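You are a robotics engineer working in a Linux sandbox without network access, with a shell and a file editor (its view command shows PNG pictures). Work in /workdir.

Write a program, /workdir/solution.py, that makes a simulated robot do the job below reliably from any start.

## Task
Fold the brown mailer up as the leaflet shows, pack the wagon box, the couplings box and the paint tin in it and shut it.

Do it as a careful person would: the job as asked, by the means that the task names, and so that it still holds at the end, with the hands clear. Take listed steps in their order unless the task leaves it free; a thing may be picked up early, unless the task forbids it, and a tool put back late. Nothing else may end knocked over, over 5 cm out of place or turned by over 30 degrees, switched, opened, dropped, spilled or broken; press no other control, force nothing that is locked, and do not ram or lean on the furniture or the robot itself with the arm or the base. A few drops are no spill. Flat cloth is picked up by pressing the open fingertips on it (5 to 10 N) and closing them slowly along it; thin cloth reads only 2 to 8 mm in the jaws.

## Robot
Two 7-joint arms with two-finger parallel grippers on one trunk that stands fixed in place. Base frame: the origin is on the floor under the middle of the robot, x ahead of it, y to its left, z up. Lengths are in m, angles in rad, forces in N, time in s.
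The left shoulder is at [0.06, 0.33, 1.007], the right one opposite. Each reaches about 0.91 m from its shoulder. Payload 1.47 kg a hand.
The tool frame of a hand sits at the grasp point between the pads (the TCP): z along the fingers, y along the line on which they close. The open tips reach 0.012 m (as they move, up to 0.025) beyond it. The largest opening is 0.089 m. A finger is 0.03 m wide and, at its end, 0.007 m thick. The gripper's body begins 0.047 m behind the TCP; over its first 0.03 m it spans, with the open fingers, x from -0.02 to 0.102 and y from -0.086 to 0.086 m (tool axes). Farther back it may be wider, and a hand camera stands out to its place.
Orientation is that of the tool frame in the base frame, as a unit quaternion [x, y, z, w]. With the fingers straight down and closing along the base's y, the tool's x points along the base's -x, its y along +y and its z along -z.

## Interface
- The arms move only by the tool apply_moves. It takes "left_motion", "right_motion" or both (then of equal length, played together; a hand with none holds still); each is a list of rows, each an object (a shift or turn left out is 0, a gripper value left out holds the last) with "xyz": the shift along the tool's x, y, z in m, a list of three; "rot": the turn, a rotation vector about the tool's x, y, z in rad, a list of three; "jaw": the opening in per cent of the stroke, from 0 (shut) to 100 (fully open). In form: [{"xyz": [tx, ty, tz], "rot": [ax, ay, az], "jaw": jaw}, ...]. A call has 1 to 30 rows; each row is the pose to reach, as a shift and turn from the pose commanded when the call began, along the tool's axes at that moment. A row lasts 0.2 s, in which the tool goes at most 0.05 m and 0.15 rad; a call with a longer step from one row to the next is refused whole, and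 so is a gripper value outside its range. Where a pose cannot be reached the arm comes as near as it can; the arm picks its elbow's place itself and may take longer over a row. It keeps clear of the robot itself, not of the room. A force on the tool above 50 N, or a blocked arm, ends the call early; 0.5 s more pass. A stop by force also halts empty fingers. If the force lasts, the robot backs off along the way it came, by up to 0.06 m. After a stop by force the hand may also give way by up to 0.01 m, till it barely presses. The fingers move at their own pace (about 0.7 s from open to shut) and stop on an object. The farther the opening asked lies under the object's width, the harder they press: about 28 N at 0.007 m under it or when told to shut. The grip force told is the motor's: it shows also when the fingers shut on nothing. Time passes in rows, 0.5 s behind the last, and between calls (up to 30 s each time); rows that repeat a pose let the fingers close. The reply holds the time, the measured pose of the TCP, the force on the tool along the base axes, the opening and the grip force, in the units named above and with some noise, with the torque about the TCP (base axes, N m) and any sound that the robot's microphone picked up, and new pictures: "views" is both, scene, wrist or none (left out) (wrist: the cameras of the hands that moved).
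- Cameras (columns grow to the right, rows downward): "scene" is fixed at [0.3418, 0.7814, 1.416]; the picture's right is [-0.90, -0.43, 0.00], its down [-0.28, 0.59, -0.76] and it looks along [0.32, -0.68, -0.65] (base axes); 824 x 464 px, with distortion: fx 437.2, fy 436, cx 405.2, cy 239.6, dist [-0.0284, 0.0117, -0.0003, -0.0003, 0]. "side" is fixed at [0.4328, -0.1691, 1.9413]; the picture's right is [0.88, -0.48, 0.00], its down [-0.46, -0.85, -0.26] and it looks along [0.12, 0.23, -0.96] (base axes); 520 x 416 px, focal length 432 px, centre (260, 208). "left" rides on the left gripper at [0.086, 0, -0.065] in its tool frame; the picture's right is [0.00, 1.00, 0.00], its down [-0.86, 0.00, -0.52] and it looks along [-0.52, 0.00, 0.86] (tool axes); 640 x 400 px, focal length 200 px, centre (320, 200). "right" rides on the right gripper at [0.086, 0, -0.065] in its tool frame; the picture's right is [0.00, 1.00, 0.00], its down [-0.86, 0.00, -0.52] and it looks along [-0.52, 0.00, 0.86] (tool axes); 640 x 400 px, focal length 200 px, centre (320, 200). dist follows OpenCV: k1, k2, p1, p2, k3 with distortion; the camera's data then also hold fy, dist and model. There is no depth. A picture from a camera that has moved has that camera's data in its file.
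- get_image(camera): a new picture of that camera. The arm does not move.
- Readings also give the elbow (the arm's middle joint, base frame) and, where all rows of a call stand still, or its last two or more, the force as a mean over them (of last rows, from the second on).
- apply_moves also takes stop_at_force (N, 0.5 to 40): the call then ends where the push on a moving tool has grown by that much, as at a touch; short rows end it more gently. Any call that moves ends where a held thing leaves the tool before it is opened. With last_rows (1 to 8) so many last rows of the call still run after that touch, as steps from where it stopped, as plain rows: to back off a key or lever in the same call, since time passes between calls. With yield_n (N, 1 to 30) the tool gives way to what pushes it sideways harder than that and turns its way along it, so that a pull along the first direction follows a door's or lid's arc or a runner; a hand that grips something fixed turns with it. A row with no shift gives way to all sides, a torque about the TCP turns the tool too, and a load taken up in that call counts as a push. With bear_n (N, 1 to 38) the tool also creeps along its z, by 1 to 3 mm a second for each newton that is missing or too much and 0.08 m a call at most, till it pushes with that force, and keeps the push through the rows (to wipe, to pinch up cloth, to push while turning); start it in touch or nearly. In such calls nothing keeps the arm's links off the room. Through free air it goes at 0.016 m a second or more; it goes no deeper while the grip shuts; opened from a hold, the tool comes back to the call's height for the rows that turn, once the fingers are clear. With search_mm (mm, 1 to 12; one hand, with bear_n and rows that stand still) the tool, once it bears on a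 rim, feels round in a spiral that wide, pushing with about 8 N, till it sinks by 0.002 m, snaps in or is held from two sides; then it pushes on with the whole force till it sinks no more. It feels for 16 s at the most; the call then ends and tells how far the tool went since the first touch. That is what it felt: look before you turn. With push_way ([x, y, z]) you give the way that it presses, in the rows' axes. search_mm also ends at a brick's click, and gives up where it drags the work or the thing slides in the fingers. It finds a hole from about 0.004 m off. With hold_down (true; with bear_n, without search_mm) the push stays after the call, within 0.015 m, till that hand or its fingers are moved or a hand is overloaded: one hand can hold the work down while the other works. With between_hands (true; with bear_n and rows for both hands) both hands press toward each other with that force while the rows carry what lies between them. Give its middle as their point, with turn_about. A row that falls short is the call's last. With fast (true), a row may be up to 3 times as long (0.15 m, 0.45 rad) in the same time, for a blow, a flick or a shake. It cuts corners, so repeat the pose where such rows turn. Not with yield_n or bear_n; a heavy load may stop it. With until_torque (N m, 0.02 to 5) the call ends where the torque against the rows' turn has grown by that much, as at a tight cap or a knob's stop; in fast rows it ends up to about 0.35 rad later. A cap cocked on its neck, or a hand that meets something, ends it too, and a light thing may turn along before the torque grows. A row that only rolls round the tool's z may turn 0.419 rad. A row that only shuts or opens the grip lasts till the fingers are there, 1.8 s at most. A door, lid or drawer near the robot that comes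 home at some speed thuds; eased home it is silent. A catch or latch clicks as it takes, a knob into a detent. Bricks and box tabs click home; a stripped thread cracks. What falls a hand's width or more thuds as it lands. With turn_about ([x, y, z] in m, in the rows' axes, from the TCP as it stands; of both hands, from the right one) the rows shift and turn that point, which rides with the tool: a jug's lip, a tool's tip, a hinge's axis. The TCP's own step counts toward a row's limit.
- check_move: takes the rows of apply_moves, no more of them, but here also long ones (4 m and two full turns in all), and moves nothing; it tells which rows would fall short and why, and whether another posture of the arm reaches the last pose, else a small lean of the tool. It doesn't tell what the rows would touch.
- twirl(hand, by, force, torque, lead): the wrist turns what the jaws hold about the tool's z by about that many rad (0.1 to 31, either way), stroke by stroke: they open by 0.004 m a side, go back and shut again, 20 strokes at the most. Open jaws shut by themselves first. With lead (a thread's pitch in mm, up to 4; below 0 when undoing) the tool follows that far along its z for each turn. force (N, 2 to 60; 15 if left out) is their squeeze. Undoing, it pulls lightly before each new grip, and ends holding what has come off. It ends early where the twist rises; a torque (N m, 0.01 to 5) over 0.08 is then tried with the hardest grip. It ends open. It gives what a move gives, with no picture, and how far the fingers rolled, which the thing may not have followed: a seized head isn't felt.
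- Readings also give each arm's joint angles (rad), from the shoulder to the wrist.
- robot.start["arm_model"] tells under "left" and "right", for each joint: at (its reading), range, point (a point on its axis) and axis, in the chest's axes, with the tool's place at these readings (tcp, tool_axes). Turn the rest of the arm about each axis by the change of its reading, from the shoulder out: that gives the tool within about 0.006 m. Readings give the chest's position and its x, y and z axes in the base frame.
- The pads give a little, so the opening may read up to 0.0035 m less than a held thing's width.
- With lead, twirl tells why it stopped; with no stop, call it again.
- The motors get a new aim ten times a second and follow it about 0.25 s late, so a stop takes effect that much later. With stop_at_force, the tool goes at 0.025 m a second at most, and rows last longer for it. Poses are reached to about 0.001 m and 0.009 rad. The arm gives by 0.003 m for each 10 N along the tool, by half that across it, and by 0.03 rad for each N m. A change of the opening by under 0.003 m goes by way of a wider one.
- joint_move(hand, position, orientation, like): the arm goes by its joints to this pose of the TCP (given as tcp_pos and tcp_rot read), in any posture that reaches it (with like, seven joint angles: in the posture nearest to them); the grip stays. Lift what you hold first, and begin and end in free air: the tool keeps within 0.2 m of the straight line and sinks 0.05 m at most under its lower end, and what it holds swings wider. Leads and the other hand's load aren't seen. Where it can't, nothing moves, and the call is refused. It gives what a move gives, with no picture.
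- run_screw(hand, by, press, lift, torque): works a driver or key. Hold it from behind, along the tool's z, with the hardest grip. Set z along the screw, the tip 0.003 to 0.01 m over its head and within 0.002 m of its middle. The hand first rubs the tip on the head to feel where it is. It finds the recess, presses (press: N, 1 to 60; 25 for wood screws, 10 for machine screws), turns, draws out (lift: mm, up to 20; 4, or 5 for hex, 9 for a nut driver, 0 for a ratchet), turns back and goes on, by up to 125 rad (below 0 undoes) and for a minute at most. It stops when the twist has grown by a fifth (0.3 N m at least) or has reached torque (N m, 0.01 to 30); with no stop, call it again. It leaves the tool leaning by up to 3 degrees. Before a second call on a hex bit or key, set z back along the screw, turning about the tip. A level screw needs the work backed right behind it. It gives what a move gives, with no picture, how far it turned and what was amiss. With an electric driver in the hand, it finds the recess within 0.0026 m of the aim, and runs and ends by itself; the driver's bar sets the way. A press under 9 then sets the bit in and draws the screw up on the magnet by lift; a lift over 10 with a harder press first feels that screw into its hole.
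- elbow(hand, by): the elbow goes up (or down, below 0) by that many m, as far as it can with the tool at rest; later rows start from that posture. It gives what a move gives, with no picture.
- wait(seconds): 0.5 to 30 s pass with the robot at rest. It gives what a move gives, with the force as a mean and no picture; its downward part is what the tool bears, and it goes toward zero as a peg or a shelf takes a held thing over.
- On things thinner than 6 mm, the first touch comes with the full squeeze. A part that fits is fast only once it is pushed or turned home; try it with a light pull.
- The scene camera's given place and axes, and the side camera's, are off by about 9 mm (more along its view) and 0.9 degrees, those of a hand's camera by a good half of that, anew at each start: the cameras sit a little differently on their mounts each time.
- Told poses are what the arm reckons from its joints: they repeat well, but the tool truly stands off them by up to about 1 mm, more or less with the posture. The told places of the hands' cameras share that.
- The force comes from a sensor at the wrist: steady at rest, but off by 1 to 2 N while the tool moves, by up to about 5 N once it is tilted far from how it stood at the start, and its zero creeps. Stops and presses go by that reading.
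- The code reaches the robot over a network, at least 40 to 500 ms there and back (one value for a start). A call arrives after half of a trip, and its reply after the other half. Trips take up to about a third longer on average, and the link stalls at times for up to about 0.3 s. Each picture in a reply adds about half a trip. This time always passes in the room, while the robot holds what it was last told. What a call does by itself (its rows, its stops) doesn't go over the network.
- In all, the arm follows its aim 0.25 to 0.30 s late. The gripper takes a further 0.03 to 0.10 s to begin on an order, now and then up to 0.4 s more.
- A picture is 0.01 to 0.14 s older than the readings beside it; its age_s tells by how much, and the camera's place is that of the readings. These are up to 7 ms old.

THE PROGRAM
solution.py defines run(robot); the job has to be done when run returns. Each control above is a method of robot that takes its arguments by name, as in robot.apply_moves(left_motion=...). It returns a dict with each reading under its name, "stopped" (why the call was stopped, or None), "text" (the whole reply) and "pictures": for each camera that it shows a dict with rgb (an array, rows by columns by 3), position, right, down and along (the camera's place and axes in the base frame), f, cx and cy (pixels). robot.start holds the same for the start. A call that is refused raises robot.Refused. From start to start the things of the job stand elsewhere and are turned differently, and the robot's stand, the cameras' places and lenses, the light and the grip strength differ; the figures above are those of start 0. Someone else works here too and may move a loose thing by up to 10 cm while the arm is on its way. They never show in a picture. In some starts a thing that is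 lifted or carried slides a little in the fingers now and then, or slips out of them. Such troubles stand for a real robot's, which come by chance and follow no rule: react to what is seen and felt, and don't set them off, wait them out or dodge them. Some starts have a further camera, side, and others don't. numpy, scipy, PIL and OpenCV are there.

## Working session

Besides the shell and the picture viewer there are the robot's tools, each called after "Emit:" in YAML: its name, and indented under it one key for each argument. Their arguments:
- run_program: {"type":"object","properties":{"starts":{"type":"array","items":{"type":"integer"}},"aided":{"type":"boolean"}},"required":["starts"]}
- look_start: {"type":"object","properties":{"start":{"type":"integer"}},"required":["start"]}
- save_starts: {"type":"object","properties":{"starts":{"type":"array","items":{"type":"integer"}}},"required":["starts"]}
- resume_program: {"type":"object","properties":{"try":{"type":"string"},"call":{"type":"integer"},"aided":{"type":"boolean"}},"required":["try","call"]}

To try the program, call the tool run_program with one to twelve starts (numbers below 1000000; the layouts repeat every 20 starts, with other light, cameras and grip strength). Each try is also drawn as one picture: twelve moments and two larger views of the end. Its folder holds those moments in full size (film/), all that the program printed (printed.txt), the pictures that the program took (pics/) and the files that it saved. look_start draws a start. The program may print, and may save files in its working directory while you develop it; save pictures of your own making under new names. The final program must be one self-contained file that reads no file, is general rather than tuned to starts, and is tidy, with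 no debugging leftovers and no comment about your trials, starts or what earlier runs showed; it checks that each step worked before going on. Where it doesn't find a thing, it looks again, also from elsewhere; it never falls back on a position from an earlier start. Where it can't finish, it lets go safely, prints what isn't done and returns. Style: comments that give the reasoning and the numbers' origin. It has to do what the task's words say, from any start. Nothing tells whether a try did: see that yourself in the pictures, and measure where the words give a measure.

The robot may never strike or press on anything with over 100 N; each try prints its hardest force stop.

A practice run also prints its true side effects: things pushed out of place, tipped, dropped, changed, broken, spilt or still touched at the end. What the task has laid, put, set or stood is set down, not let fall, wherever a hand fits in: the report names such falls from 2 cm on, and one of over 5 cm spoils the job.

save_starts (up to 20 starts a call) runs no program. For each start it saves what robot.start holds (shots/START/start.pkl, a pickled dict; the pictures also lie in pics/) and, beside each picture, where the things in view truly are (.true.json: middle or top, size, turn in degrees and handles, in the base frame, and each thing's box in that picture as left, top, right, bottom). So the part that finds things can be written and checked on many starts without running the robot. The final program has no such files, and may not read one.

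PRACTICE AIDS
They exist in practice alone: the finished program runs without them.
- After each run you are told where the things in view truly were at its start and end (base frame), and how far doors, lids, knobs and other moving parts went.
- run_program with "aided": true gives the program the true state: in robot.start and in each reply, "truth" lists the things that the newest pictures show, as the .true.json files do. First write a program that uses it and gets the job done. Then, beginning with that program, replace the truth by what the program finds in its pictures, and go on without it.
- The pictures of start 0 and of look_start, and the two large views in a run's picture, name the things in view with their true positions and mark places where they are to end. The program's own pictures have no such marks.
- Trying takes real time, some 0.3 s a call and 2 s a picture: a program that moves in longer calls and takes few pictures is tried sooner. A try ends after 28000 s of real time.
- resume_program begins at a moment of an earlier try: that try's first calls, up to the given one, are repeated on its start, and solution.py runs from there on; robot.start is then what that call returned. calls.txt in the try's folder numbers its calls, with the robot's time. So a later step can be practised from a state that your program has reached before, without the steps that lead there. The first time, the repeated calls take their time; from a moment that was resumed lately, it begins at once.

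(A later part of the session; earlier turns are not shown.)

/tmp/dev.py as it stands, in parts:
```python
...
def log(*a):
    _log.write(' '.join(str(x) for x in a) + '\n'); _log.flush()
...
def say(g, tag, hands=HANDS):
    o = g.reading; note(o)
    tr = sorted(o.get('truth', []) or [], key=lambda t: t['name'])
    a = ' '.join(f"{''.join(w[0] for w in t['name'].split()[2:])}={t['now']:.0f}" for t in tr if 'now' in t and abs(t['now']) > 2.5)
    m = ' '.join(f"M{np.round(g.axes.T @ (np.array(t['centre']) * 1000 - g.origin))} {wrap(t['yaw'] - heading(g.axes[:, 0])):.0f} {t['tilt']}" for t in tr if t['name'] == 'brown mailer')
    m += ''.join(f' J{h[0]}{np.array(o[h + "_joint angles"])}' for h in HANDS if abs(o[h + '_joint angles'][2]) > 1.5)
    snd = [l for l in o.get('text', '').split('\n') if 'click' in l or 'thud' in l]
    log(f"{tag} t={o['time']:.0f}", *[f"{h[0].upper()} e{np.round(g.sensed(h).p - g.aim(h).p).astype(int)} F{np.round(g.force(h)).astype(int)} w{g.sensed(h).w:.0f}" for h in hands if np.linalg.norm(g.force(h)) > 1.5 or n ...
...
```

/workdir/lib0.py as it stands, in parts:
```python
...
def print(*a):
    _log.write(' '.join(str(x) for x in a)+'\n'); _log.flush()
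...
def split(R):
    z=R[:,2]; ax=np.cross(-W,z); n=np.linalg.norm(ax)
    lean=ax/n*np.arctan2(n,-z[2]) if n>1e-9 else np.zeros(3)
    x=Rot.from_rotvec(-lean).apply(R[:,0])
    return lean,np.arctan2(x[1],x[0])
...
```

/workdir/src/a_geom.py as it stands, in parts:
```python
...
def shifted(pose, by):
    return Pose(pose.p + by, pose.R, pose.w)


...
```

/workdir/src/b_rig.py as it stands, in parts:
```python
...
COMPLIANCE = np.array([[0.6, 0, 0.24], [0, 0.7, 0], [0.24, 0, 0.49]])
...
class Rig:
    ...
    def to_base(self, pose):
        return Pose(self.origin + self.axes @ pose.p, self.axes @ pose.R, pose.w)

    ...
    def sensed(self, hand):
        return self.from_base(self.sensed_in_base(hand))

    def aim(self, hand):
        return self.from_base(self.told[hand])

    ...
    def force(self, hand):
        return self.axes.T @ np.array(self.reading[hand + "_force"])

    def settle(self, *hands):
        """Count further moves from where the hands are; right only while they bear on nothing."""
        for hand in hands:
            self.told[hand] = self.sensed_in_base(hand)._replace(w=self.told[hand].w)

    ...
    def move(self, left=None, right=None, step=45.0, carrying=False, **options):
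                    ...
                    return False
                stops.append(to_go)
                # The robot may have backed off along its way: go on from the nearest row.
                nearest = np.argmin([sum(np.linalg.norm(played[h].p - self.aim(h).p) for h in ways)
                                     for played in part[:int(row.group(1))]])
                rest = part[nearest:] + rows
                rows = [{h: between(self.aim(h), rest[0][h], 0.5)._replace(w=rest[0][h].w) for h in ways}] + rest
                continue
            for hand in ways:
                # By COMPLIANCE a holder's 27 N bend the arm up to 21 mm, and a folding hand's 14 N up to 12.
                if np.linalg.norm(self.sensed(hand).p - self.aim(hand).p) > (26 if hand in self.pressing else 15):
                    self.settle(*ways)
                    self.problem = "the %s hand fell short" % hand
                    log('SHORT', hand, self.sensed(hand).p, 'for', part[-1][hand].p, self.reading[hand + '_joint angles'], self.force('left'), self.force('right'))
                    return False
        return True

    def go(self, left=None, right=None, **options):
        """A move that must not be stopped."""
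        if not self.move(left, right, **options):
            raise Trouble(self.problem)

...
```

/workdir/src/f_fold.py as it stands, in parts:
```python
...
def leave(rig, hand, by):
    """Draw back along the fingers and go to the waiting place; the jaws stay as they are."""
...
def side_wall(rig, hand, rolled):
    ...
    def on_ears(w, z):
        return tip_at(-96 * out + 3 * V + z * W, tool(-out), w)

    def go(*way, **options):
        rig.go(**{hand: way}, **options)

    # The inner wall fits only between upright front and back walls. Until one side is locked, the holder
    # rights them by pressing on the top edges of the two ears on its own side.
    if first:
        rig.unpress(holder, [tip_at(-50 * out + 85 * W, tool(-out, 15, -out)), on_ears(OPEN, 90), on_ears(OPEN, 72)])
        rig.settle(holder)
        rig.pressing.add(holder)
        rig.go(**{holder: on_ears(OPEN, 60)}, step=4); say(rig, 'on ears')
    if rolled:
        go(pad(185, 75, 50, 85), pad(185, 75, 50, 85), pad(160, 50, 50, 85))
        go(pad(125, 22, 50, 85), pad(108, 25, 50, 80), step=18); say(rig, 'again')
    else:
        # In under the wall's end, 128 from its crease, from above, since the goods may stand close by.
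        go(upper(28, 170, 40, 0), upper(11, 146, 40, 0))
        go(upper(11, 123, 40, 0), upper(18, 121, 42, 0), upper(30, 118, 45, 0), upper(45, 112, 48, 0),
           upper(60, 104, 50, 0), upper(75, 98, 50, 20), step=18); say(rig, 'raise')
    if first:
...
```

```bash
cd /workdir && cat lg; cat src/y_dev.py | head -120; cat > ears.py <<'E'
import glob,re,subprocess,sys
for d in sorted(glob.glob('runs/05[5-9]_*')+glob.glob('runs/06*_*')):
    run,st=d[5:].split('_')
    try: t=subprocess.run(['./lg',run,st],capture_output=True,text=True).stdout
    except: continue
    a=t.find('STEP lock the right'); b=t.find('STEP lock the left')
    if a<0 or b<0: continue
    R=t[a:b]; L=t[b:]
    def get(T,tag,keys,last=False):
        ls=[l for l in T.split('\n') if l.startswith(tag+' ')]
        if not ls: return None
        l=ls[-1 if last else 0]
        return [ (re.search(r'\b'+k+r'=(-?\d+)',l) or [0,'--'])[1] for k in keys]
    M=lambda T,tag:(re.search(r'\n'+tag+r' .*M\[(.*?)\]',T) or [0,''])[1]
    print(run,st,'on',get(R,'on ears',['lbe','lfe']),'up',get(R,'up',['lbe','lfe']),'away',get(R,'away',['lbe','lfe','low'],True),'raise',get(L,'raise',['lbe','lfe','low','lwt']),M(R,'on ears'),'|',M(R,'stroked'))
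E
python3 ears.py | tr -d "'"
```

```text
#!/bin/bash
# lg [run] [start]
cd /workdir; n=$(ls runs | tail -1 | cut -d_ -f1); for d in runs/${1:-$n}_*${2}; do echo $d; grep -v -E '^(HEARD ..stops so|left_|right_|time:|r$|l$|$)' $d/log.txt | sed -E 's/; the commanded pose.*//; s/: the force on the tool changed.*//; s/\[ +/[/g; s/  +/ /g; s/ \]/]/g; s/\. / /g; s/\.\]/]/g; s/-0\b([^.])/0\1/g; s/ \| $//'; done; date +%T

import pickle
np.set_printoptions(precision=1, suppress=True, linewidth=200)
_log = open('log.txt', 'w')
def log(*a):
    _log.write(' '.join(str(x) for x in a) + '\n'); _log.flush()
TRUTH = {}
def note(o):
    for t in o.get('truth', []) or []: TRUTH[t['name'].replace('brown mailer ', '')] = t
def true_pose(T):
    t = T['brown mailer']; c = np.array(t['centre'][:2]) * 1000; y = np.radians(t['yaw'])
    R = np.array([[np.cos(y), -np.sin(y)], [np.sin(y), np.cos(y)]]); A = [[1, 0, 0], [0, 1, 0], [0, 0, 57.3]]; b = [0, 0, 0]
    for n, p in (('front wall', (0, -56.5)), ('back wall', (0, 56.5)), ('left outer wall', (-93.2, 0)), ('right outer wall', (93.2, 0))):
        if n in T:
            q = R @ p; d = np.array(T[n]['pivot'][:2]) * 1000 - c - q
            if abs(d).max() < 2.2:
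                A += [[1, 0, -q[1]], [0, 1, q[0]]]; b += list(d)
                A += [[0, 0, 50]]; b += [50 * np.radians(wrap(heading(T[n]['axis']) - t['yaw'], 90))]
    d = np.linalg.lstsq(np.array(A, float), np.array(b, float), rcond=None)[0]
    return np.array([*(c + d[:2]), t['yaw'] + np.degrees(d[2])])
def truth_frame(g): pass
def truth_angles(g=None):
    return {''.join(w[0] for w in n.split()): t['now'] for n, t in TRUTH.items() if 'now' in t}
def say(g, tag, hands=HANDS):
    o = g.reading; note(o)
    tr = sorted(o.get('truth', []) or [], key=lambda t: t['name'])
    a = ' '.join(f"{''.join(w[0] for w in t['name'].split()[2:])}={t['now']:.0f}" for t in tr if 'now' in t and abs(t['now']) > 2.5)
    m = ' '.join(f"M{np.round(g.axes.T @ (np.array(t['centre']) * 1000 - g.origin))} {wrap(t['yaw'] - heading(g.axes[:, 0])):.0f} {t['tilt']}" for t in tr if t['name'] == 'brown mailer')
    m += ''.join(f' J{h[0]}{np.array(o[h + "_joint angles"])}' for h in HANDS if abs(o[h + '_joint angles'][2]) > 1.5)
    snd = [l for l in o.get('text', '').split('\n') if 'click' in l or 'thud' in l]
    log(f"{tag} t={o['time']:.0f}", *[f"{h[0].upper()} e{np.round(g.sensed(h).p - g.aim(h).p).astype(int)} F{np.round(g.force(h)).astype(int)} w{g.sensed(h).w:.0f}" for h in hands if np.linalg.norm(g.force(h)) > 1.5 or np.linalg.norm(g.sensed(h).p - g.aim(h).p) > 2.5], '|', a, m, '|', o.get('stopped') or '', *snd)
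def heard(o):
    l = [l for l in o.get('text', '').split('\n') if l and not l.startswith(('left_', 'right_', 'time', 'chest', 'truth', 'left joints', 'right joints', 'stopped', 'stops so'))]
    if l: log('HEARD', l)
_n = [0]; _calls = [0]; _seen = {}; _shots = []
class Counted:
    def __init__(s, r): s._r = r; s.start = r.start; s.Refused = r.Refused; s.last = r.start
    def __getattr__(s, k):
        def f(**kw):
            _calls[0] += 1; s.last = getattr(s._r, k)(**kw); return s.last
        return f
def keep(job, cam):
    o = job.robot.last; note(o); c = dict(o['pictures'][cam]); T = {t['name'].replace('brown mailer ', ''): t for t in o.get('truth', []) or []}
    _seen.update(T); c['png'] = cv2.imencode('.png', c.pop('rgb'))[1]
    pickle.dump(dict(pictures={cam: c}, truth=T, state=dict(job.state), mounts=dict(job.mounts)), open(f'view_{_n[0]:03d}_{cam}.pkl', 'wb')); _n[0] += 1
def short(n): return ''.join(w[0] for w in n.split()) if ' ' in n else n
def report(job):
    s = job.state; e = ''
    if 'brown mailer' in _seen: e = np.array([s['x'], s['y'], s['yaw']]) - true_pose(_seen)
    log(f"LOOK v{_n[0]} t={job.rig.reading['time']:.0f} ({s['x']:.0f},{s['y']:.0f},{s['z']:.1f},{s['yaw']:.0f}) err{e}", *[f'{short(n)}={s[n]:.0f}' for n in PANELS if abs(s[n]) > 2.5]); _seen.clear()
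def broke(e):
    import traceback; log('TROUBLE', e, [l.name + ':' + str(l.lineno) for l in traceback.extract_tb(e.__traceback__)][1:])
def mark(job, name):
    log(f"STEP {name} call={_calls[0]} t={job.rig.reading['time']:.0f}")
    pickle.dump({k: ({t.name: v for t, v in job.goods.items()} if k == 'goods' else getattr(job, k)) for k in ('mounts', 'state', 'table_edge', 'goods', 'work_place')} | dict(call=_calls[0], w={h: job.rig.told[h].w for h in HANDS}), open(f"job_{name.replace(' ', '_')}.pkl", 'wb'))
def begin(job, steps):
    job.robot = job.rig.robot = Counted(job.robot)
    if RESUME:
        name, blob, _ = min(RESUME, key=lambda r: abs(r[2] - job.robot.start['time'])); d = pickle.loads(blob); _calls[0] = d.pop('call')
        for h, w in d.pop('w').items(): job.rig.told[h] = job.rig.told[h]._replace(w=w)
        d['goods'] = {t: d['goods'][t.name] for t in PACKING if t.name in d['goods']}
        job.__dict__.update(d); job.adopt(job.state)
        steps = steps[[n for n, _ in steps].index(name):]
    return steps[:[n for n, _ in steps].index(UNTIL) + 1] if UNTIL else steps
057 start14 on [79, 79] up [78, 79] away [73, 74, 13] raise [--, 81, 52, 44] -2 0 2 | 
057 start18 on [79, 82] up [82, 84] away [76, 78, 14] raise [--, 81, 52, 45] 0 0 1 | 
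057 start2 on [78, 82] up [78, 82] away [73, 78, 14] raise [81, --, 49, 46] -1 0 2 | 
057 start3 on [79, 80] up [79, 80] away [76, 78, 14] raise [--, 81, 52, 44] -1 -1 2 | 
057 start5 on [80, 82] up [82, 83] away [77, 79, 14] raise [--, 82, 54, 42] 0 -1 1 | 
057 start7 on [77, 80] up [77, 82] away [72, 77, 17] raise [--, 82, 52, 44] 2 1 2 | 
057 start8 on [79, 81] up [82, 84] away [75, 79, 14] raise [--, 81, 51, 46] 0 -1 1 | 
059 start21 on [80, 82] up [82, 83] away [74, 75, 14] raise [--, 84, 55, 42] -3 0 2 | 0 0 2
059 start24 on [79, 81] up [80, 82] away [74, 75, 15] raise [--, 83, 53, 45] -1 0 1 | -1 -1 1
059 start26 on [79, 81] up [80, 82] away [76, 79, 13] raise [--, 84, 51, 44] 1 -2 1 | 0 -2 1
059 start29 on [78, 80] up [78, 81] away [73, 78, 19] raise [--, 86, 65, 25] -2 0 2 | -1 -1 2
059 start30 on [78, 82] up [80, 82] away [74, 77, 14] raise [83, --, 52, 44] -1 0 1 | 0 0 1
059 start31 on [79, 80] up [78, 80] away [76, 76, 18] raise [--, 85, 64, 28] -2 0 2 | -2 -1 2
059 start32 on [80, 82] up [81, 83] away [73, 75, 15] raise [--, 83, 51, 44] -2 -1 1 | 1 -2 1
059 start33 on [77, 79] up [74, 76] away [73, 75, 19] raise [--, 86, 68, 19] -1 0 1 | -1 -1 1
059 start35 on [79, 82] up [80, 83] away [79, 79, 19] raise [--, 86, 66, 23] -1 -1 1 | -1 -2 1
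059 start37 on [79, 80] up [78, 80] away [73, 75, 14] raise [82, --, 53, 44] -2 -1 1 | -1 -1 1
059 start39 on [79, 83] up [78, 82] away [74, 79, 16] raise [--, 84, 53, 43] 0 0 2 | 2 1 2
060 start40 on [79, 81] up [79, 81] away [73, 74, 11] raise [--, 82, 49, 48] -2 -1 1 | 1 -2 1
060 start42 on [79, 80] up [81, 82] away [--, 78, 14] raise [--, 84, 53, 43] -1 -2 1 | -2 -3 1
060 start43 on [82, 81] up [83, 82] away [79, 77, 19] raise [--, --, 67, 22] -1 -2 2 | -1 -2 2
060 start45 on [79, 82] up [78, 82] away [73, 78, 18] raise [--, 86, 64, 26] 0 -1 1 | 0 -1 1
060 start47 on [79, 80] up [80, 82] away [75, 76, 19] raise [--, 85, 64, 25] -1 0 2 | 0 -2 2
060 start48 on [81, 82] up [84, 83] away [74, 77, 14] raise [--, 83, 50, 46] -1 -2 1 | 0 -3 1
060 start49 on [80, 80] up [80, 80] away [72, 74, 16] raise [--, 82, 52, 46] -1 -2 1 | 0 -3 1
060 start50 on [78, 81] up [79, 82] away [74, 77, 14] raise [--, 84, 54, 42] -1 -1 1 | 0 -1 1
060 start53 on [80, 81] up [81, 82] away [--, 78, 17] raise [--, --, 52, 45] 0 2 1 | 0 1 1
060 start54 on [79, 81] up [79, 81] away [79, 78, 18] raise [--, 86, 65, 24] -1 -2 1 | -2 -2 1
060 start56 on [79, 81] up [78, 81] away [73, 77, 16] raise [--, 85, 58, 35] -2 1 1 | -1 0 1
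060 start58 on [78, 80] up [77, 80] away [72, 74, 14] raise [--, 85, 65, 22] -1 -1 1 | 1 -2 1
061 start60 on [78, 81] up [78, 82] away [75, 78, 14] raise [--, 84, 50, 48] 0 1 2 | 0 1 2
061 start61 on [78, 81] up [78, 81] away [71, 75, 12] raise [--, 82, 50, 47] -3 0 1 | -1 0 1
061 start64 on [80, 80] up [82, 82] away [78, 77, 14] raise [--, 83, 52, 44] -1 -2 1 | 0 -3 1
061 start66 on [80, 80] up [81, 81] away [75, 74, 17] raise [--, 85, 64, 28] -2 0 2 | -1 -1 2
061 start69 on [79, 81] up [79, 81] away [75, 78, 16] raise [--, 82, 54, 43] -1 0 2 | -2 -1 1
061 start71 on [78, 80] up [78, 82] away [73, 78, 14] raise [--, 85, 52, 44] -1 0 1 | -2 -1 1
061 start72 on [79, 81] up [79, 82] away [75, 78, 14] raise [83, --, 54, 42] 0 -2 1 | 0 -4 1
061 start73 on [77, 80] up [77, 79] away [70, 74, 14] raise [--, 76, 28, 69] 0 1 2 | 0 1 2
061 start74 on [79, 80] up [80, 82] away [74, 77, 15] raise [83, --, 52, 44] -1 -1 1 | -1 -2 1
061 start75 on [77, 80] up [77, 81] away [72, 77, 14] raise [--, 81, 51, 45] 0 1 1 | 0 0 1
061 start77 on [80, 80] up [79, 81] away [74, 76, 14] raise [83, --, 52, 45] -2 -1 1 | -1 -3 1
061 start79 on [78, 80] up [79, 82] away [73, 77, 19] raise [85, --, 66, 25] -1 0 2 | -1 -2 1
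```

```bash
cd /workdir && W=260 ./lh 061 69 "raise the back" "fold the right" | head -40; W=260 ./lh 061 79 "raise the back" "raise the front" | head -30; grep -h "LOOK\|flat at\|work at\|edge" runs/061_start69/log.txt | head -18;  grep -h "LOOK\|flat at\|work at\|edge" runs/061_start79/log.txt | head -10
```

```text
STEP raise the back wall call=84 t=148
held t=163 L e[2 0 2] F[0 0 0] w89 R e[-5 2 14] F[2 -1 20] w0 | M[-2 0 2] 0 0
pushed t=166 L e[-1 4 5] F[-2 8 0] w89 R e[-6 1 14] F[1 -1 20] w0 | M[-1 -2 2] 1 0
28 t=168 L e[-1 3 6] F[-2 7 3] w89 R e[-5 1 14] F[2 -2 20] w0 | bw=9 l=24 tf=8 M[-1 -3 2] 1 1
off t=170 R e[-5 1 14] F[2 -2 20] w0 | l=5 M[-1 -3 2] 1 0
HEARD ['left hand out of reach, approached as far as the arm can: row 6 (row 6: the arm is stretched; short by 0.01 m and 0.017 rad)']
SHORT left [38.3 227.4 78] for [38 210.3 117.7] [0.225, 1.253, -0.082, 0.464, 0.086, 1.744, -1.559] [-1.8 7.6 1.5] [1.5 -2.3 19.9]
TROUBLE the left hand fell short ['<lambda>:1415', 'back_wall:778', 'go:211']
HEARD ['left hand out of reach, approached as far as the arm can: row 3 (row 3: the arm is stretched; short by 0.033 m and 0.0 rad)']
SHORT left [39.1 226.4 80] for [38.1 249.2 144.5] [0.223, 1.253, -0.068, 0.456, 0.073, 1.752, -1.555] [-1.6 4.5 1.2] [2.1 -2.4 20.1]
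share 0.57 [15354, 15348]
share 0.76 [32046, 32183]
LOOK v31 t=195 (460,263,740.2,-98) err[0.6 -0.6 0] lid=7 tuck=7
held t=219 R e[-5 1 14] F[2 -3 22] w0 | l=5 M[-1 0 2] 0 0
pushed t=221 L e[-2 3 4] F[-2 8 1] w89 R e[-5 1 14] F[2 -3 22] w0 | M[-1 -2 2] 1 0
28 t=224 L e[0 1 2] F[0 4 2] w89 R e[-5 1 14] F[2 -3 21] w0 | bw=13 l=22 tf=4 M[-1 -3 2] 1 0
off t=226 R e[-5 1 14] F[2 -3 22] w0 | l=5 M[-1 -3 2] 1 0
25 t=229 L e[0 0 2] F[0 2 1] w89 R e[-5 1 14] F[2 -3 22] w0 | bw=13 l=18 tf=3 M[-2 -5 2] 1 0
90 t=232 R e[-5 1 15] F[1 -3 21] w0 | bw=70 l=23 tf=4 M[-1 -6 2] 2 2
over t=237 R e[-5 1 14] F[0 -3 20] w0 | bw=134 l=19 tf=3 M[-1 -6 2] 2 0
back t=243 | l=10 M[1 -6 2] 2 0
share 0.69 [8666, 3239]
share 0.72 [25756, 16750]
LOOK v35 t=259 (455,263,740.2,-96) err[0.8 -0.5 0] back=73 lid=80 tuck=83
STEP raise the front wall call=126 t=259
drag grip t=279 | bw=71 l=10 M[-1 0 1] 0 0
2.9
dragged t=283 | bw=71 l=10 M[-1 0 1] 0 0
share 0.57 [9052]
share 0.72 [25502]
LOOK v39 t=298 (504,221,740.2,-90) err[0.9 -0.5 -0.4] back=71 lid=81 tuck=82
held t=318 L e[1 11 17] F[2 6 25] w0 | bw=70 l=10 M[0 0 1] 0 0
pushed t=321 L e[0 14 18] F[2 9 25] w0 R e[-1 -7 -1] F[1 -9 1] w44 | bw=70 l=10 M[0 0 1] 0 0
RESUME stopped in row 2 (right hand): the held thing left the tool; the comma 0
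(3, 19) t=323 L e[0 14 18] F[2 9 29] w0 R e[0 -9 -3] F[2 -10 -1] w44 | bw=70 fw=4 l=10 M[0 2 1] 0 0
(12, 24) t=324 L e[0 14 18] F[2 9 29] w0 R e[-1 -11 -4] F[3 -12 -1] w44 | bw=70 fw=12 l=10 M[0 2 1] 0 0
(25, 26) t=326 L e[0 14 18] F[2 9 28] w0 R e[-2 -11 -2] F[3 -12 0] w44 | bw=70 fw=23 l=10 M[0 2 1] 0 0
off t=328 L e[0 11 17] F[1 4 31] w0 | bw=70 fw=5 l=10 M[0 2 1] 0 0
in t=330 L e[0 11 17] F[1 4 31] w0 R e[-1 -4 -1] F[0 -5 -1] w43 | bw=70 fw=40 l=10 M[0 2 1] 0 0
over t=333 L e[0 11 17] F[1 4 30] w0 R e[-2 -1 3] F[-1 -1 3] w14 | bw=70 fw=132 l=10 M[0 2 1] 0 0
STEP raise the back wall call=35 t=56
held t=71 R e[-5 3 14] F[-1 -3 22] w0 | M[-1 0 1] 0 0
pushed t=74 L e[-2 5 3] F[-1 9 2] w89 R e[-5 3 14] F[0 -4 23] w0 | M[-1 -1 2] 0 0
28 t=77 L e[-3 4 2] F[-3 8 3] w89 R e[-5 3 14] F[1 -3 23] w0 | bw=6 l=27 tf=8 M[-1 -2 2] 1 0
off t=79 R e[-5 3 14] F[1 -3 22] w0 | l=6 M[-1 -2 1] 1 0
HEARD ['left hand out of reach, approached as far as the arm can: row 6 (row 6: the arm is stretched; short by 0.004 m and 0.0 rad)']
SHORT left [37.6 226.9 80.2] for [38 210.3 117.7] [0.274, 1.278, -0.075, 0.414, 0.126, 1.78, -1.408] [-1 5.7 0.4] [0.2 -2.9 22.4]
TROUBLE the left hand fell short ['<lambda>:1415', 'back_wall:778', 'go:211']
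HEARD ['left hand out of reach, approached as far as the arm can: row 3 (row 3: the arm is stretched; short by 0.033 m and 0.0 rad)']
SHORT left [37.5 225.7 82.6] for [37.6 249.9 146.3] [0.272, 1.276, -0.073, 0.41, 0.124, 1.789, -1.41] [-0.4 4.7 -0.1] [0.8 -3.1 22.6]
share 0.98 [15386, 15395]
LOOK v17 t=92 (443,199,739.5,-94) err[-0.1 -0.1 0] lid=7
held t=103 R e[-5 3 13] F[0 -2 21] w0 | l=6 M[0 1 1] 0 0
pushed t=105 L e[-2 4 3] F[-1 11 3] w89 R e[-5 2 13] F[1 -3 23] w0 | M[0 -1 2] 1 0
28 t=108 L e[0 -1 -1] F[-1 4 1] w89 R e[-4 2 13] F[0 -3 22] w0 | bw=12 l=24 tf=4 M[0 -3 1] 1 0
off t=109 L e[0 -2 -1] F[0 1 0] w89 R e[-4 2 13] F[1 -4 23] w0 | l=6 M[0 -3 1] 1 0
25 t=112 L e[0 -2 -1] F[-2 3 -1] w89 R e[-4 2 13] F[1 -3 22] w0 | bw=13 l=20 tf=3 M[0 -3 1] 1 0
90 t=115 L e[0 -2 -1] F[-2 3 -1] w89 R e[-4 2 13] F[1 -4 23] w0 | bw=72 l=24 tf=4 M[0 -3 2] 1 0
over t=119 R e[-4 2 13] F[1 -3 22] w0 | bw=133 l=21 tf=3 M[0 -3 1] 1 0
back t=125 | l=11 M[1 -3 2] 1 0
share 0.92 [8997, 3532]
LOOK v19 t=130 (441,198,739.5,-93) err[0.5 0.2 0.1] back=69 lid=81 tuck=82
STEP raise the front wall call=70 t=130
LOOK v4 t=19 (694,263,740.0,122) err[ 4.9  0.3 -0.3]
LOOK v4 t=19 (690,265,739.3,123) err
edge 438.30908624729534 flat at 456.30908624729534 255.0
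LOOK v7 t=41 (648,288,739.3,157) err[0.7 1.7 1.2]
LOOK v9 t=55 (630,304,739.3,-181) err[  -0.2    1.6 -358.9]
LOOK v11 t=69 (586,334,739.3,-153) err[-1.2  0.2  0.9]
LOOK v13 t=83 (530,318,739.3,-132) err[-0.6  0.2  0.9]
LOOK v15 t=97 (502,300,739.3,-119) err[-0.5 -0.4  0.8]
LOOK v17 t=111 (481,285,739.3,-107) err[-0.6 -0.8  0.8]
LOOK v19 t=123 (467,273,739.3,-99) err[-0.6 -1.1  0.8]
LOOK v19 t=131 (467,273,740.2,-99) err
LOOK v27 t=148 (468,273,740.2,-99) err[-0.3 -0.8  0.7]
LOOK v27 t=148 (469,273,740.2,-100) err
work at (np.float64(503.30908624729534), 220)
LOOK v31 t=195 (460,263,740.2,-98) err[ 0.6 -0.6  0. ] lid=7 tuck=7
LOOK v35 t=259 (455,263,740.2,-96) err[ 0.8 -0.5 -0. ] back=73 lid=80 tuck=83
LOOK v39 t=298 (504,221,740.2,-90) err[ 0.9 -0.5 -0.4] back=71 lid=81 tuck=82
LOOK v41 t=347 (504,221,740.2,-90) err[ 0.4 -0.6 -0.1] front=66 back=69 lid=81 tuck=81
LOOK v4 t=14 (436,176,740.0,-114) err[ 1.7  3.8 -0.5]
LOOK v4 t=14 (435,173,739.9,-114) err
edge 288.2302798305825 flat at 440 220.0
LOOK v7 t=32 (449,211,739.9,-95) err[ 0.2  0.3 -0.1]
LOOK v7 t=40 (449,211,739.5,-95) err
LOOK v15 t=56 (449,211,739.5,-95) err[ 0.  -0.2  0.1]
LOOK v15 t=56 (449,211,739.5,-95) err
work at (440, 220)
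LOOK v17 t=92 (443,199,739.5,-94) err[-0.1 -0.1 -0. ] lid=7
LOOK v19 t=130 (441,198,739.5,-93) err[0.5 0.2 0.1] back=69 lid=81 tuck=82
```

```bash
cd /workdir && cat src/e_place.py
```

```text
# ---------------------------------------------------------------------------------------------
# Laying the blank out where both arms reach all round it.

# Places on the flat blank where a finger tip has 25 mm of card all round it. None is on an inner side
# wall: a push there would have to pass three creases, and they buckle.
PRESS_POINTS = [np.array([u * side, v, 0.0]) for side in (-1, 1)
                for u, v in ((124, 0), (55, 0), (55, -87), (55, 87), (55, 172), (35, 253))]
MIDDLE = np.array([0, 60, 0])  # of the flat blank
SQUARE = -90  # the mailer's yaw with its front wall toward the robot


def slide_blank(rig, x, y, table_edge):
    """Slide the flat blank toward `x`, `y`, square to the robot, under the tips of both hands, as
    far as they can go in one stroke. Pad grips card only a little better than card grips the
    table, so the blank lags, most in turning, and the hands go farther."""
    turn = 1.5 * wrap(SQUARE - heading(rig.axes[:, 0]))
    shift = 1.15 * (rig.axes.T @ ([x, y, rig.origin[2]] + rot(W, SQUARE) @ MIDDLE - rig.origin) - MIDDLE)

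    def carried(point, share):
        return MIDDLE + rot(W, turn * share) @ (point - MIDDLE) + shift * share

    def reach(hand, point):
        return np.linalg.norm((point - rig.shoulder(hand))[:2])

    def margin(left, right):
        """Room to spare: the hands, 172 wide, apart and not crossed, over the table, and in reach."""
        apart = rig.axes @ (left - right)
        room = [np.linalg.norm(apart) - 190, apart[1] - 100]
        for hand, point in zip(HANDS, (left, right)):
            distance = reach(hand, point)
            room += [(rig.origin + rig.axes @ point)[0] - table_edge, distance - 240, 780 - distance]
        return min(room)

    for share in (1, 0.7, 0.5, 0.35, 0.25, 0.15):
        choices = [(min(margin(carried(a, share * t), carried(b, share * t)) for t in (0, 0.5, 1)), (a, b))
                   for a in PRESS_POINTS for b in PRESS_POINTS]
        room, points = max(choices, key=lambda choice: choice[0])
        if room > 0 and abs(turn * share) < 80:
            break
    else:
        raise Trouble("the blank lies out of reach")
    log('slide', share, turn, shift, points, room)
    touch = {}
    for hand, point in zip(HANDS, points):
        inward = unit((rig.shoulder(hand) - point) * [1, 1, 0])
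        # A hand that leans back reaches farther, and then touches with the corner of its 30 mm wide tips.
        lean = np.interp(max(reach(hand, point), reach(hand, carried(point, share))), (600, 800), (0, 32))
        touch[hand] = tip_at(point + (CARD + 15 * sin(lean)) * W, tool(-inward, lean, inward))
    rig.ready(**{hand: shifted(touch[hand], 150 * W) for hand in HANDS})
    rig.go(*[[shifted(touch[hand], z * W) for z in (150, 60, 6)] for hand in HANDS])
    rig.settle(*HANDS)
    rig.go(*[shifted(touch[hand], rig.give(hand, touch[hand].p, -8 * W)) for hand in HANDS], step=6); say(rig, 'on blank')
    ways = [[shifted(rig.aim(hand), carried(point, share * t) - point) for t in (0.25, 0.5, 0.75, 1)]
            for hand, point in zip(HANDS, points)]
    rig.go(*ways, step=25); say(rig, 'slid')
    rig.go(*[[shifted(way[-1], z * W) for z in (10, 150)] for way in ways])


def feel_table(rig):
    """The table's height as the arms reckon it, from a light press of both hands on the blank."""
    touch = {hand: tip_at((SIDE[hand] * 124, 0, CARD), tool(V)) for hand in HANDS}
    rig.ready(**{hand: shifted(touch[hand], 150 * W) for hand in HANDS})
    rig.go(*[[shifted(touch[hand], z * W) for z in (150, 60, 10)] for hand in HANDS])
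    rig.go(*[shifted(touch[hand], -5 * W) for hand in HANDS], step=5); say(rig, 'touch')
    heights = [rig.sensed(hand).p[2] - touch[hand].p[2] for hand in HANDS]; log('heights', heights, rig.origin[2])
    rig.go(*[shifted(touch[hand], 150 * W) for hand in HANDS])
    return rig.origin[2] + np.mean(heights)
```

```bash
cd /workdir && cp -r src src_061 && python3 - <<'E'
import re
p='src/b_rig.py'; s=open(p).read()
old=s[s.index("            for hand in ways:\n                # By COMPLIANCE"):s.index("        return True\n\n    def go(")]
new='''            # A row that is out of reach ends the call too. If the hand has come near it, the move goes on.
            short = re.search(r"out of reach\\D*(\\d+)", self.reading["text"])
            if short:
                part, rows = part[:int(short.group(1))], part[int(short.group(1)):] + rows
                self.told.update({hand: self.to_base(pose) for hand, pose in part[-1].items()})
            for hand in ways:
                # By COMPLIANCE a holder's 27 N bend the arm up to 21 mm, and a folding hand's 14 N up to 12.
                if np.linalg.norm(self.sensed(hand).p - self.aim(hand).p) > (26 if hand in self.pressing else 15):
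                    self.settle(*ways)
                    self.problem = "the %s hand fell short" % hand
                    log('SHORT', hand, self.sensed(hand).p, 'for', part[-1][hand].p, self.reading[hand + '_joint angles'], self.force('left'), self.force('right'))
                    return False
            self.settle(*[hand for hand in ways if hand + " hand out of reach" in self.reading["text"]])
'''
s=s.replace(old,new); open(p,'w').write(s)
p='src/f_fold.py'; s=open(p).read()
old='''    if first:
        leave(rig, holder, 60); say(rig, 'unheld')
'''
new='''    if first:
        # The ears have splayed under the holder. Its own side wall can push them aside only from about 72
        # degrees on, and jams under them otherwise, so it draws them in by 10 mm, or 20 degrees, as it leaves.
        rig.go(**{holder: shifted(rig.aim(holder), 10 * out)}, step=4); say(rig, 'drawn in')
        leave(rig, holder, 60); say(rig, 'unheld')
'''
assert old in s
s=s.replace(old,new); open(p,'w').write(s)
E
grep -h "out of reach" runs/0[56]*/log.txt | sed -E 's/[0-9.]+/N/g' | sort | uniq -c; ./mk until="lock the left side wall" && python3 smoke.py | tail -3
```

```text
     14 HEARD ['left hand out of reach, approached as far as the arm can: row N (row N: the arm is stretched; short by N m and N rad)']
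      5 HEARD ['right hand out of reach, approached as far as the arm can: row N (row N: joint N at its end (N is at the shoulder); short by N m and N rad)']
      1 HEARD ['right hand out of reach, approached as far as the arm can: row N (row N: the arm is stretched; short by N m and N rad)']
built 1662 lines 21:18:01
The mailer is folded, packed and shut.
387.5999999999999
```

```bash
cd /workdir && ./mk
```

```text
built 1662 lines 21:18:17
```

Emit:
run_program:
  starts: [73,79,82,83,85,87,88,90,96,98,89,93]
  aided: true

```text
start 73: the program ran to its end; ended at 699 s after 333 calls; force stops 0; side effects: none; picture: runs/062_start73/film.png
truly, at the start (base frame, m): brown mailer middle [0.341, 0.262, 0.741], turned -64.0 degrees; wagon box middle [0.448, -0.068, 0.761], turned -14.0 degrees; brown mailer inside top [0.345, 0.264, 0.743], turned -64.0 degrees; couplings box middle [0.433, -0.147, 0.756], turned -25.0 degrees; paint tin middle [0.39, -0.212, 0.761], turned -18.0 degrees; brown mailer back wall middle [0.42, 0.3, 0.741], turned to -0.0 degrees (shut 90.0, open 0.0); goods board middle [0.425, -0.139, 0.743], turned -18.0 degrees; brown mailer lid middle [0.497, 0.337, 0.741], turned to -0.0 degrees (shut 90.0, open 0.0); brown mailer right back ear middle [0.468, 0.196, 0.741], turned to 0.0 degrees (shut 90.0, open 0.0); brown mailer right lid wing middle [0.542, 0.243, 0.741], turned to 0.0 degrees (shut 90.0, open 0.0); brown mailer left back ear middle [0.369, 0.403, 0.741], turned to 0.0 degrees (shut 90.0, open 0.0); brown mailer left lid wing middle [0.452, 0.431, 0.741], turned to 0.0 degrees (shut 90.0, open 0.0); brown mailer right outer wall middle [0.395, 0.151, 0.741], turned to -0.0 degrees (shut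 90.0, open 0.0); brown mailer tuck flap middle [0.571, 0.372, 0.741], turned to -0.0 degrees (shut 90.0, open 0.0); brown mailer left outer wall middle [0.288, 0.374, 0.741], turned to -0.0 degrees (shut 90.0, open 0.0); brown mailer right wall top middle [0.409, 0.12, 0.741], turned to 0.0 degrees (shut 90.0, open 0.0)
truly, at the end (base frame, m): brown mailer middle [0.404, 0.181, 0.741], turned -87.0 degrees; wagon box middle [0.386, 0.202, 0.758], turned 92.0 degrees; brown mailer inside top [0.408, 0.181, 0.743], turned -87.0 degrees; couplings box middle [0.432, 0.204, 0.753], turned 93.0 degrees; paint tin middle [0.409, 0.128, 0.758], turned 55.0 degrees; brown mailer right wall top middle [0.408, 0.091, 0.802], turned to 90.7 degrees (shut 90.0, open 0.0); brown mailer left wall top middle [0.4, 0.271, 0.802], turned to 92.0 degrees (shut 90.0, open 0.0); goods board middle [0.425, -0.139, 0.743], turned -18.0 degrees; brown mailer right outer wall middle [0.408, 0.088, 0.772], turned to 89.5 degrees (shut 90.0, open 0.0); brown mailer right lid wing middle [0.41, 0.099, 0.778], turned to 89.0 degrees (shut 90.0, open 0.0); brown mailer left back ear middle [0.432, 0.273, 0.771], turned to 89.5 degrees (shut 90.0, open 0.0); brown mailer right back ear middle [0.44, 0.093, 0.771], turned to 89.5 degrees (shut 90.0, open 0.0); brown mailer right inner wall middle [0.408, 0.095, 0.772], turned to 88.6 degrees (shut 90.0, open 0.0); brown mailer left outer wall middle [0.4, 0.275, 0.772], turned to 89.5 degrees (shut 90.0, open 0.0); brown mailer right front ear middle [0.375, 0.09, 0.772], turned to 89.5 degrees (shut 90.0, open 0.0); brown mailer left lid wing middle [0.403, 0.264, 0.778], turned to 89.0 degrees (shut 90.0, open 0.0)
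truly, parts that move: brown mailer back wall turns from 90 (shut) to 0 (open) degrees: -0 at the start, -0 to 130.8 on the way, 89.5 at the end; brown mailer lid turns from 90 (shut) to 0 (open) degrees: -0 at the start, -52.5 to 92.9 on the way, 92.9 at the end; brown mailer right back ear turns from 90 (shut) to 0 (open) degrees: 0 at the start, 0 to 145.4 on the way, 89.5 at the end; brown mailer right lid wing turns from 90 (shut) to 0 (open) degrees: 0 at the start, 0 to 111.4 on the way, 89 at the end; brown mailer left back ear turns from 90 (shut) to 0 (open) degrees: 0 at the start, 0 to 145.9 on the way, 89.5 at the end; brown mailer left lid wing turns from 90 (shut) to 0 (open) degrees: 0 at the start, 0 to 112.2 on the way, 89 at the end; brown mailer right outer wall turns from 90 (shut) to 0 (open) degrees: -0 at the start, -0.1 to 90.4 on the way, 89.5 at the end; brown mailer tuck flap turns from 90 (shut) to 0 (open) degrees: -0 at the start, -0.2 to 117.4 on the way, 86.4 at the end
The mailer is folded, packed and shut.

start 79: the program ran to its end; ended at 687 s after 327 calls; force stops 1, the hardest at 50 N; side effects: none; picture: runs/062_start79/film.png
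truly, at the start (base frame, m): brown mailer middle [0.435, 0.173, 0.741], turned -114.0 degrees; wagon box middle [0.574, -0.288, 0.761], turned 117.0 degrees; brown mailer inside top [0.439, 0.171, 0.743], turned -114.0 degrees; couplings box middle [0.643, -0.247, 0.756], turned 106.0 degrees; paint tin middle [0.72, -0.235, 0.761], turned 113.0 degrees; brown mailer front wall middle [0.355, 0.208, 0.741], turned to 0.0 degrees (shut 90.0, open 0.0); brown mailer back wall middle [0.515, 0.138, 0.741], turned to -0.0 degrees (shut 90.0, open 0.0); brown mailer left outer wall middle [0.485, 0.286, 0.741], turned to -0.0 degrees (shut 90.0, open 0.0); brown mailer right outer wall middle [0.385, 0.059, 0.741], turned to -0.0 degrees (shut 90.0, open 0.0); brown mailer left front ear middle [0.403, 0.313, 0.741], turned to -0.0 degrees (shut 90.0, open 0.0); brown mailer right front ear middle [0.31, 0.102, 0.741], turned to -0.0 degrees (shut 90.0, open 0.0); brown mailer left back ear middle [0.56, 0.244, 0.741], turned to 0.0 degrees (shut 90.0, open 0.0); brown mailer left wall top middle [0.498, 0.317, 0.741], turned to 0.0 degrees (shut 90.0, open 0.0); brown mailer right back ear middle [0.467, 0.033, 0.741], turned to 0.0 degrees (shut 90.0, open 0.0); brown mailer right wall top middle [0.371, 0.028, 0.741], turned to 0.0 degrees (shut 90.0, open 0.0); brown mailer left inner wall middle [0.512, 0.348, 0.741], turned to 0.0 degrees (shut 90.0, open 0.0)
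truly, at the end (base frame, m): brown mailer middle [0.413, 0.126, 0.741], turned -87.0 degrees; wagon box middle [0.397, 0.149, 0.758], turned -88.0 degrees; brown mailer inside top [0.417, 0.126, 0.743], turned -87.0 degrees; couplings box middle [0.442, 0.15, 0.753], turned -89.0 degrees; paint tin middle [0.417, 0.073, 0.758], turned -163.0 degrees; brown mailer right wall top middle [0.417, 0.035, 0.802], turned to 91.1 degrees (shut 90.0, open 0.0); brown mailer left wall top middle [0.409, 0.216, 0.802], turned to 92.4 degrees (shut 90.0, open 0.0); brown mailer right outer wall middle [0.417, 0.032, 0.772], turned to 89.5 degrees (shut 90.0, open 0.0); brown mailer right lid wing middle [0.419, 0.043, 0.778], turned to 89.0 degrees (shut 90.0, open 0.0); brown mailer left back ear middle [0.44, 0.217, 0.771], turned to 89.5 degrees (shut 90.0, open 0.0); brown mailer right back ear middle [0.448, 0.037, 0.771], turned to 89.5 degrees (shut 90.0, open 0.0); brown mailer right inner wall middle [0.416, 0.039, 0.772], turned to 88.2 degrees (shut 90.0, open 0.0); brown mailer left outer wall middle [0.408, 0.219, 0.772], turned to 89.5 degrees (shut 90.0, open 0.0); brown mailer right front ear middle [0.382, 0.034, 0.773], turned to 89.5 degrees (shut 90.0, open 0.0); brown mailer left lid wing middle [0.412, 0.208, 0.778], turned to 89.0 degrees (shut 90.0, open 0.0); brown mailer left inner wall middle [0.409, 0.212, 0.772], turned to 86.9 degrees (shut 90.0, open 0.0)
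truly, parts that move: brown mailer front wall turns from 90 (shut) to 0 (open) degrees: 0 at the start, 0 to 129.4 on the way, 84.8 at the end; brown mailer back wall turns from 90 (shut) to 0 (open) degrees: -0 at the start, -0 to 133.4 on the way, 89.4 at the end; brown mailer left outer wall turns from 90 (shut) to 0 (open) degrees: -0 at the start, -0 to 90.4 on the way, 89.5 at the end; brown mailer right outer wall turns from 90 (shut) to 0 (open) degrees: -0 at the start, -0.1 to 90.4 on the way, 89.5 at the end; brown mailer left front ear turns from 90 (shut) to 0 (open) degrees: -0 at the start, -0 to 149.5 on the way, 89.5 at the end; brown mailer right front ear turns from 90 (shut) to 0 (open) degrees: -0 at the start, -0 to 148.6 on the way, 89.5 at the end; brown mailer left back ear turns from 90 (shut) to 0 (open) degrees: 0 at the start, 0 to 148.1 on the way, 89.5 at the end; brown mailer left wall top turns from 90 (shut) to 0 (open) degrees: 0 at the start, 0 to 95 on the way, 92.4 at the end
The mailer is folded, packed and shut.

start 82: the program ran to its end; ended at 811 s after 359 calls; force stops 0; side effects: none; picture: runs/062_start82/film.png
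truly, at the start (base frame, m): brown mailer middle [0.345, 0.18, 0.741], turned -78.0 degrees; wagon box middle [0.347, -0.136, 0.761], turned 90.0 degrees; brown mailer inside top [0.349, 0.181, 0.743], turned -78.0 degrees; couplings box middle [0.427, -0.131, 0.756], turned 79.0 degrees; paint tin middle [0.501, -0.156, 0.761], turned 86.0 degrees; brown mailer back wall middle [0.431, 0.198, 0.741], turned to -0.0 degrees (shut 90.0, open 0.0); brown mailer right back ear middle [0.453, 0.086, 0.741], turned to 0.0 degrees (shut 90.0, open 0.0); brown mailer lid middle [0.514, 0.216, 0.741], turned to -0.0 degrees (shut 90.0, open 0.0); brown mailer right lid wing middle [0.536, 0.114, 0.741], turned to 0.0 degrees (shut 90.0, open 0.0); brown mailer right outer wall middle [0.371, 0.059, 0.741], turned to -0.0 degrees (shut 90.0, open 0.0); brown mailer left back ear middle [0.406, 0.311, 0.741], turned to 0.0 degrees (shut 90.0, open 0.0); brown mailer left lid wing middle [0.493, 0.318, 0.741], turned to 0.0 degrees (shut 90.0, open 0.0); brown mailer right wall top middle [0.378, 0.026, 0.741], turned to 0.0 degrees (shut 90.0, open 0.0); brown mailer left outer wall middle [0.32, 0.302, 0.741], turned to -0.0 degrees (shut 90.0, open 0.0); brown mailer front wall middle [0.261, 0.163, 0.741], turned to 0.0 degrees (shut 90.0, open 0.0); brown mailer tuck flap middle [0.594, 0.233, 0.741], turned to -0.0 degrees (shut 90.0, open 0.0)
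truly, at the end (base frame, m): brown mailer middle [0.394, 0.129, 0.741], turned -93.0 degrees; wagon box middle [0.375, 0.154, 0.758], turned 87.0 degrees; couplings box middle [0.42, 0.151, 0.753], turned -93.0 degrees; paint tin middle [0.393, 0.076, 0.758], turned 152.0 degrees; brown mailer left wall top middle [0.399, 0.219, 0.803], turned to 84.6 degrees (shut 90.0, open 0.0); brown mailer right wall top middle [0.389, 0.039, 0.803], turned to 83.5 degrees (shut 90.0, open 0.0); goods board middle [0.421, -0.141, 0.743], turned 86.0 degrees; brown mailer left outer wall middle [0.399, 0.222, 0.772], turned to 89.5 degrees (shut 90.0, open 0.0); brown mailer right back ear middle [0.423, 0.037, 0.773], turned to 89.5 degrees (shut 90.0, open 0.0); brown mailer left back ear middle [0.433, 0.217, 0.773], turned to 89.4 degrees (shut 90.0, open 0.0); brown mailer left lid wing middle [0.405, 0.211, 0.778], turned to 89.0 degrees (shut 90.0, open 0.0); brown mailer left inner wall middle [0.399, 0.215, 0.773], turned to 94.7 degrees (shut 90.0, open 0.0); brown mailer right outer wall middle [0.389, 0.035, 0.772], turned to 89.5 degrees (shut 90.0, open 0.0); brown mailer left front ear middle [0.364, 0.221, 0.773], turned to 89.4 degrees (shut 90.0, open 0.0); brown mailer right lid wing middle [0.396, 0.046, 0.778], turned to 89.0 degrees (shut 90.0, open 0.0); brown mailer right inner wall middle [0.389, 0.043, 0.773], turned to 95.7 degrees (shut 90.0, open 0.0)
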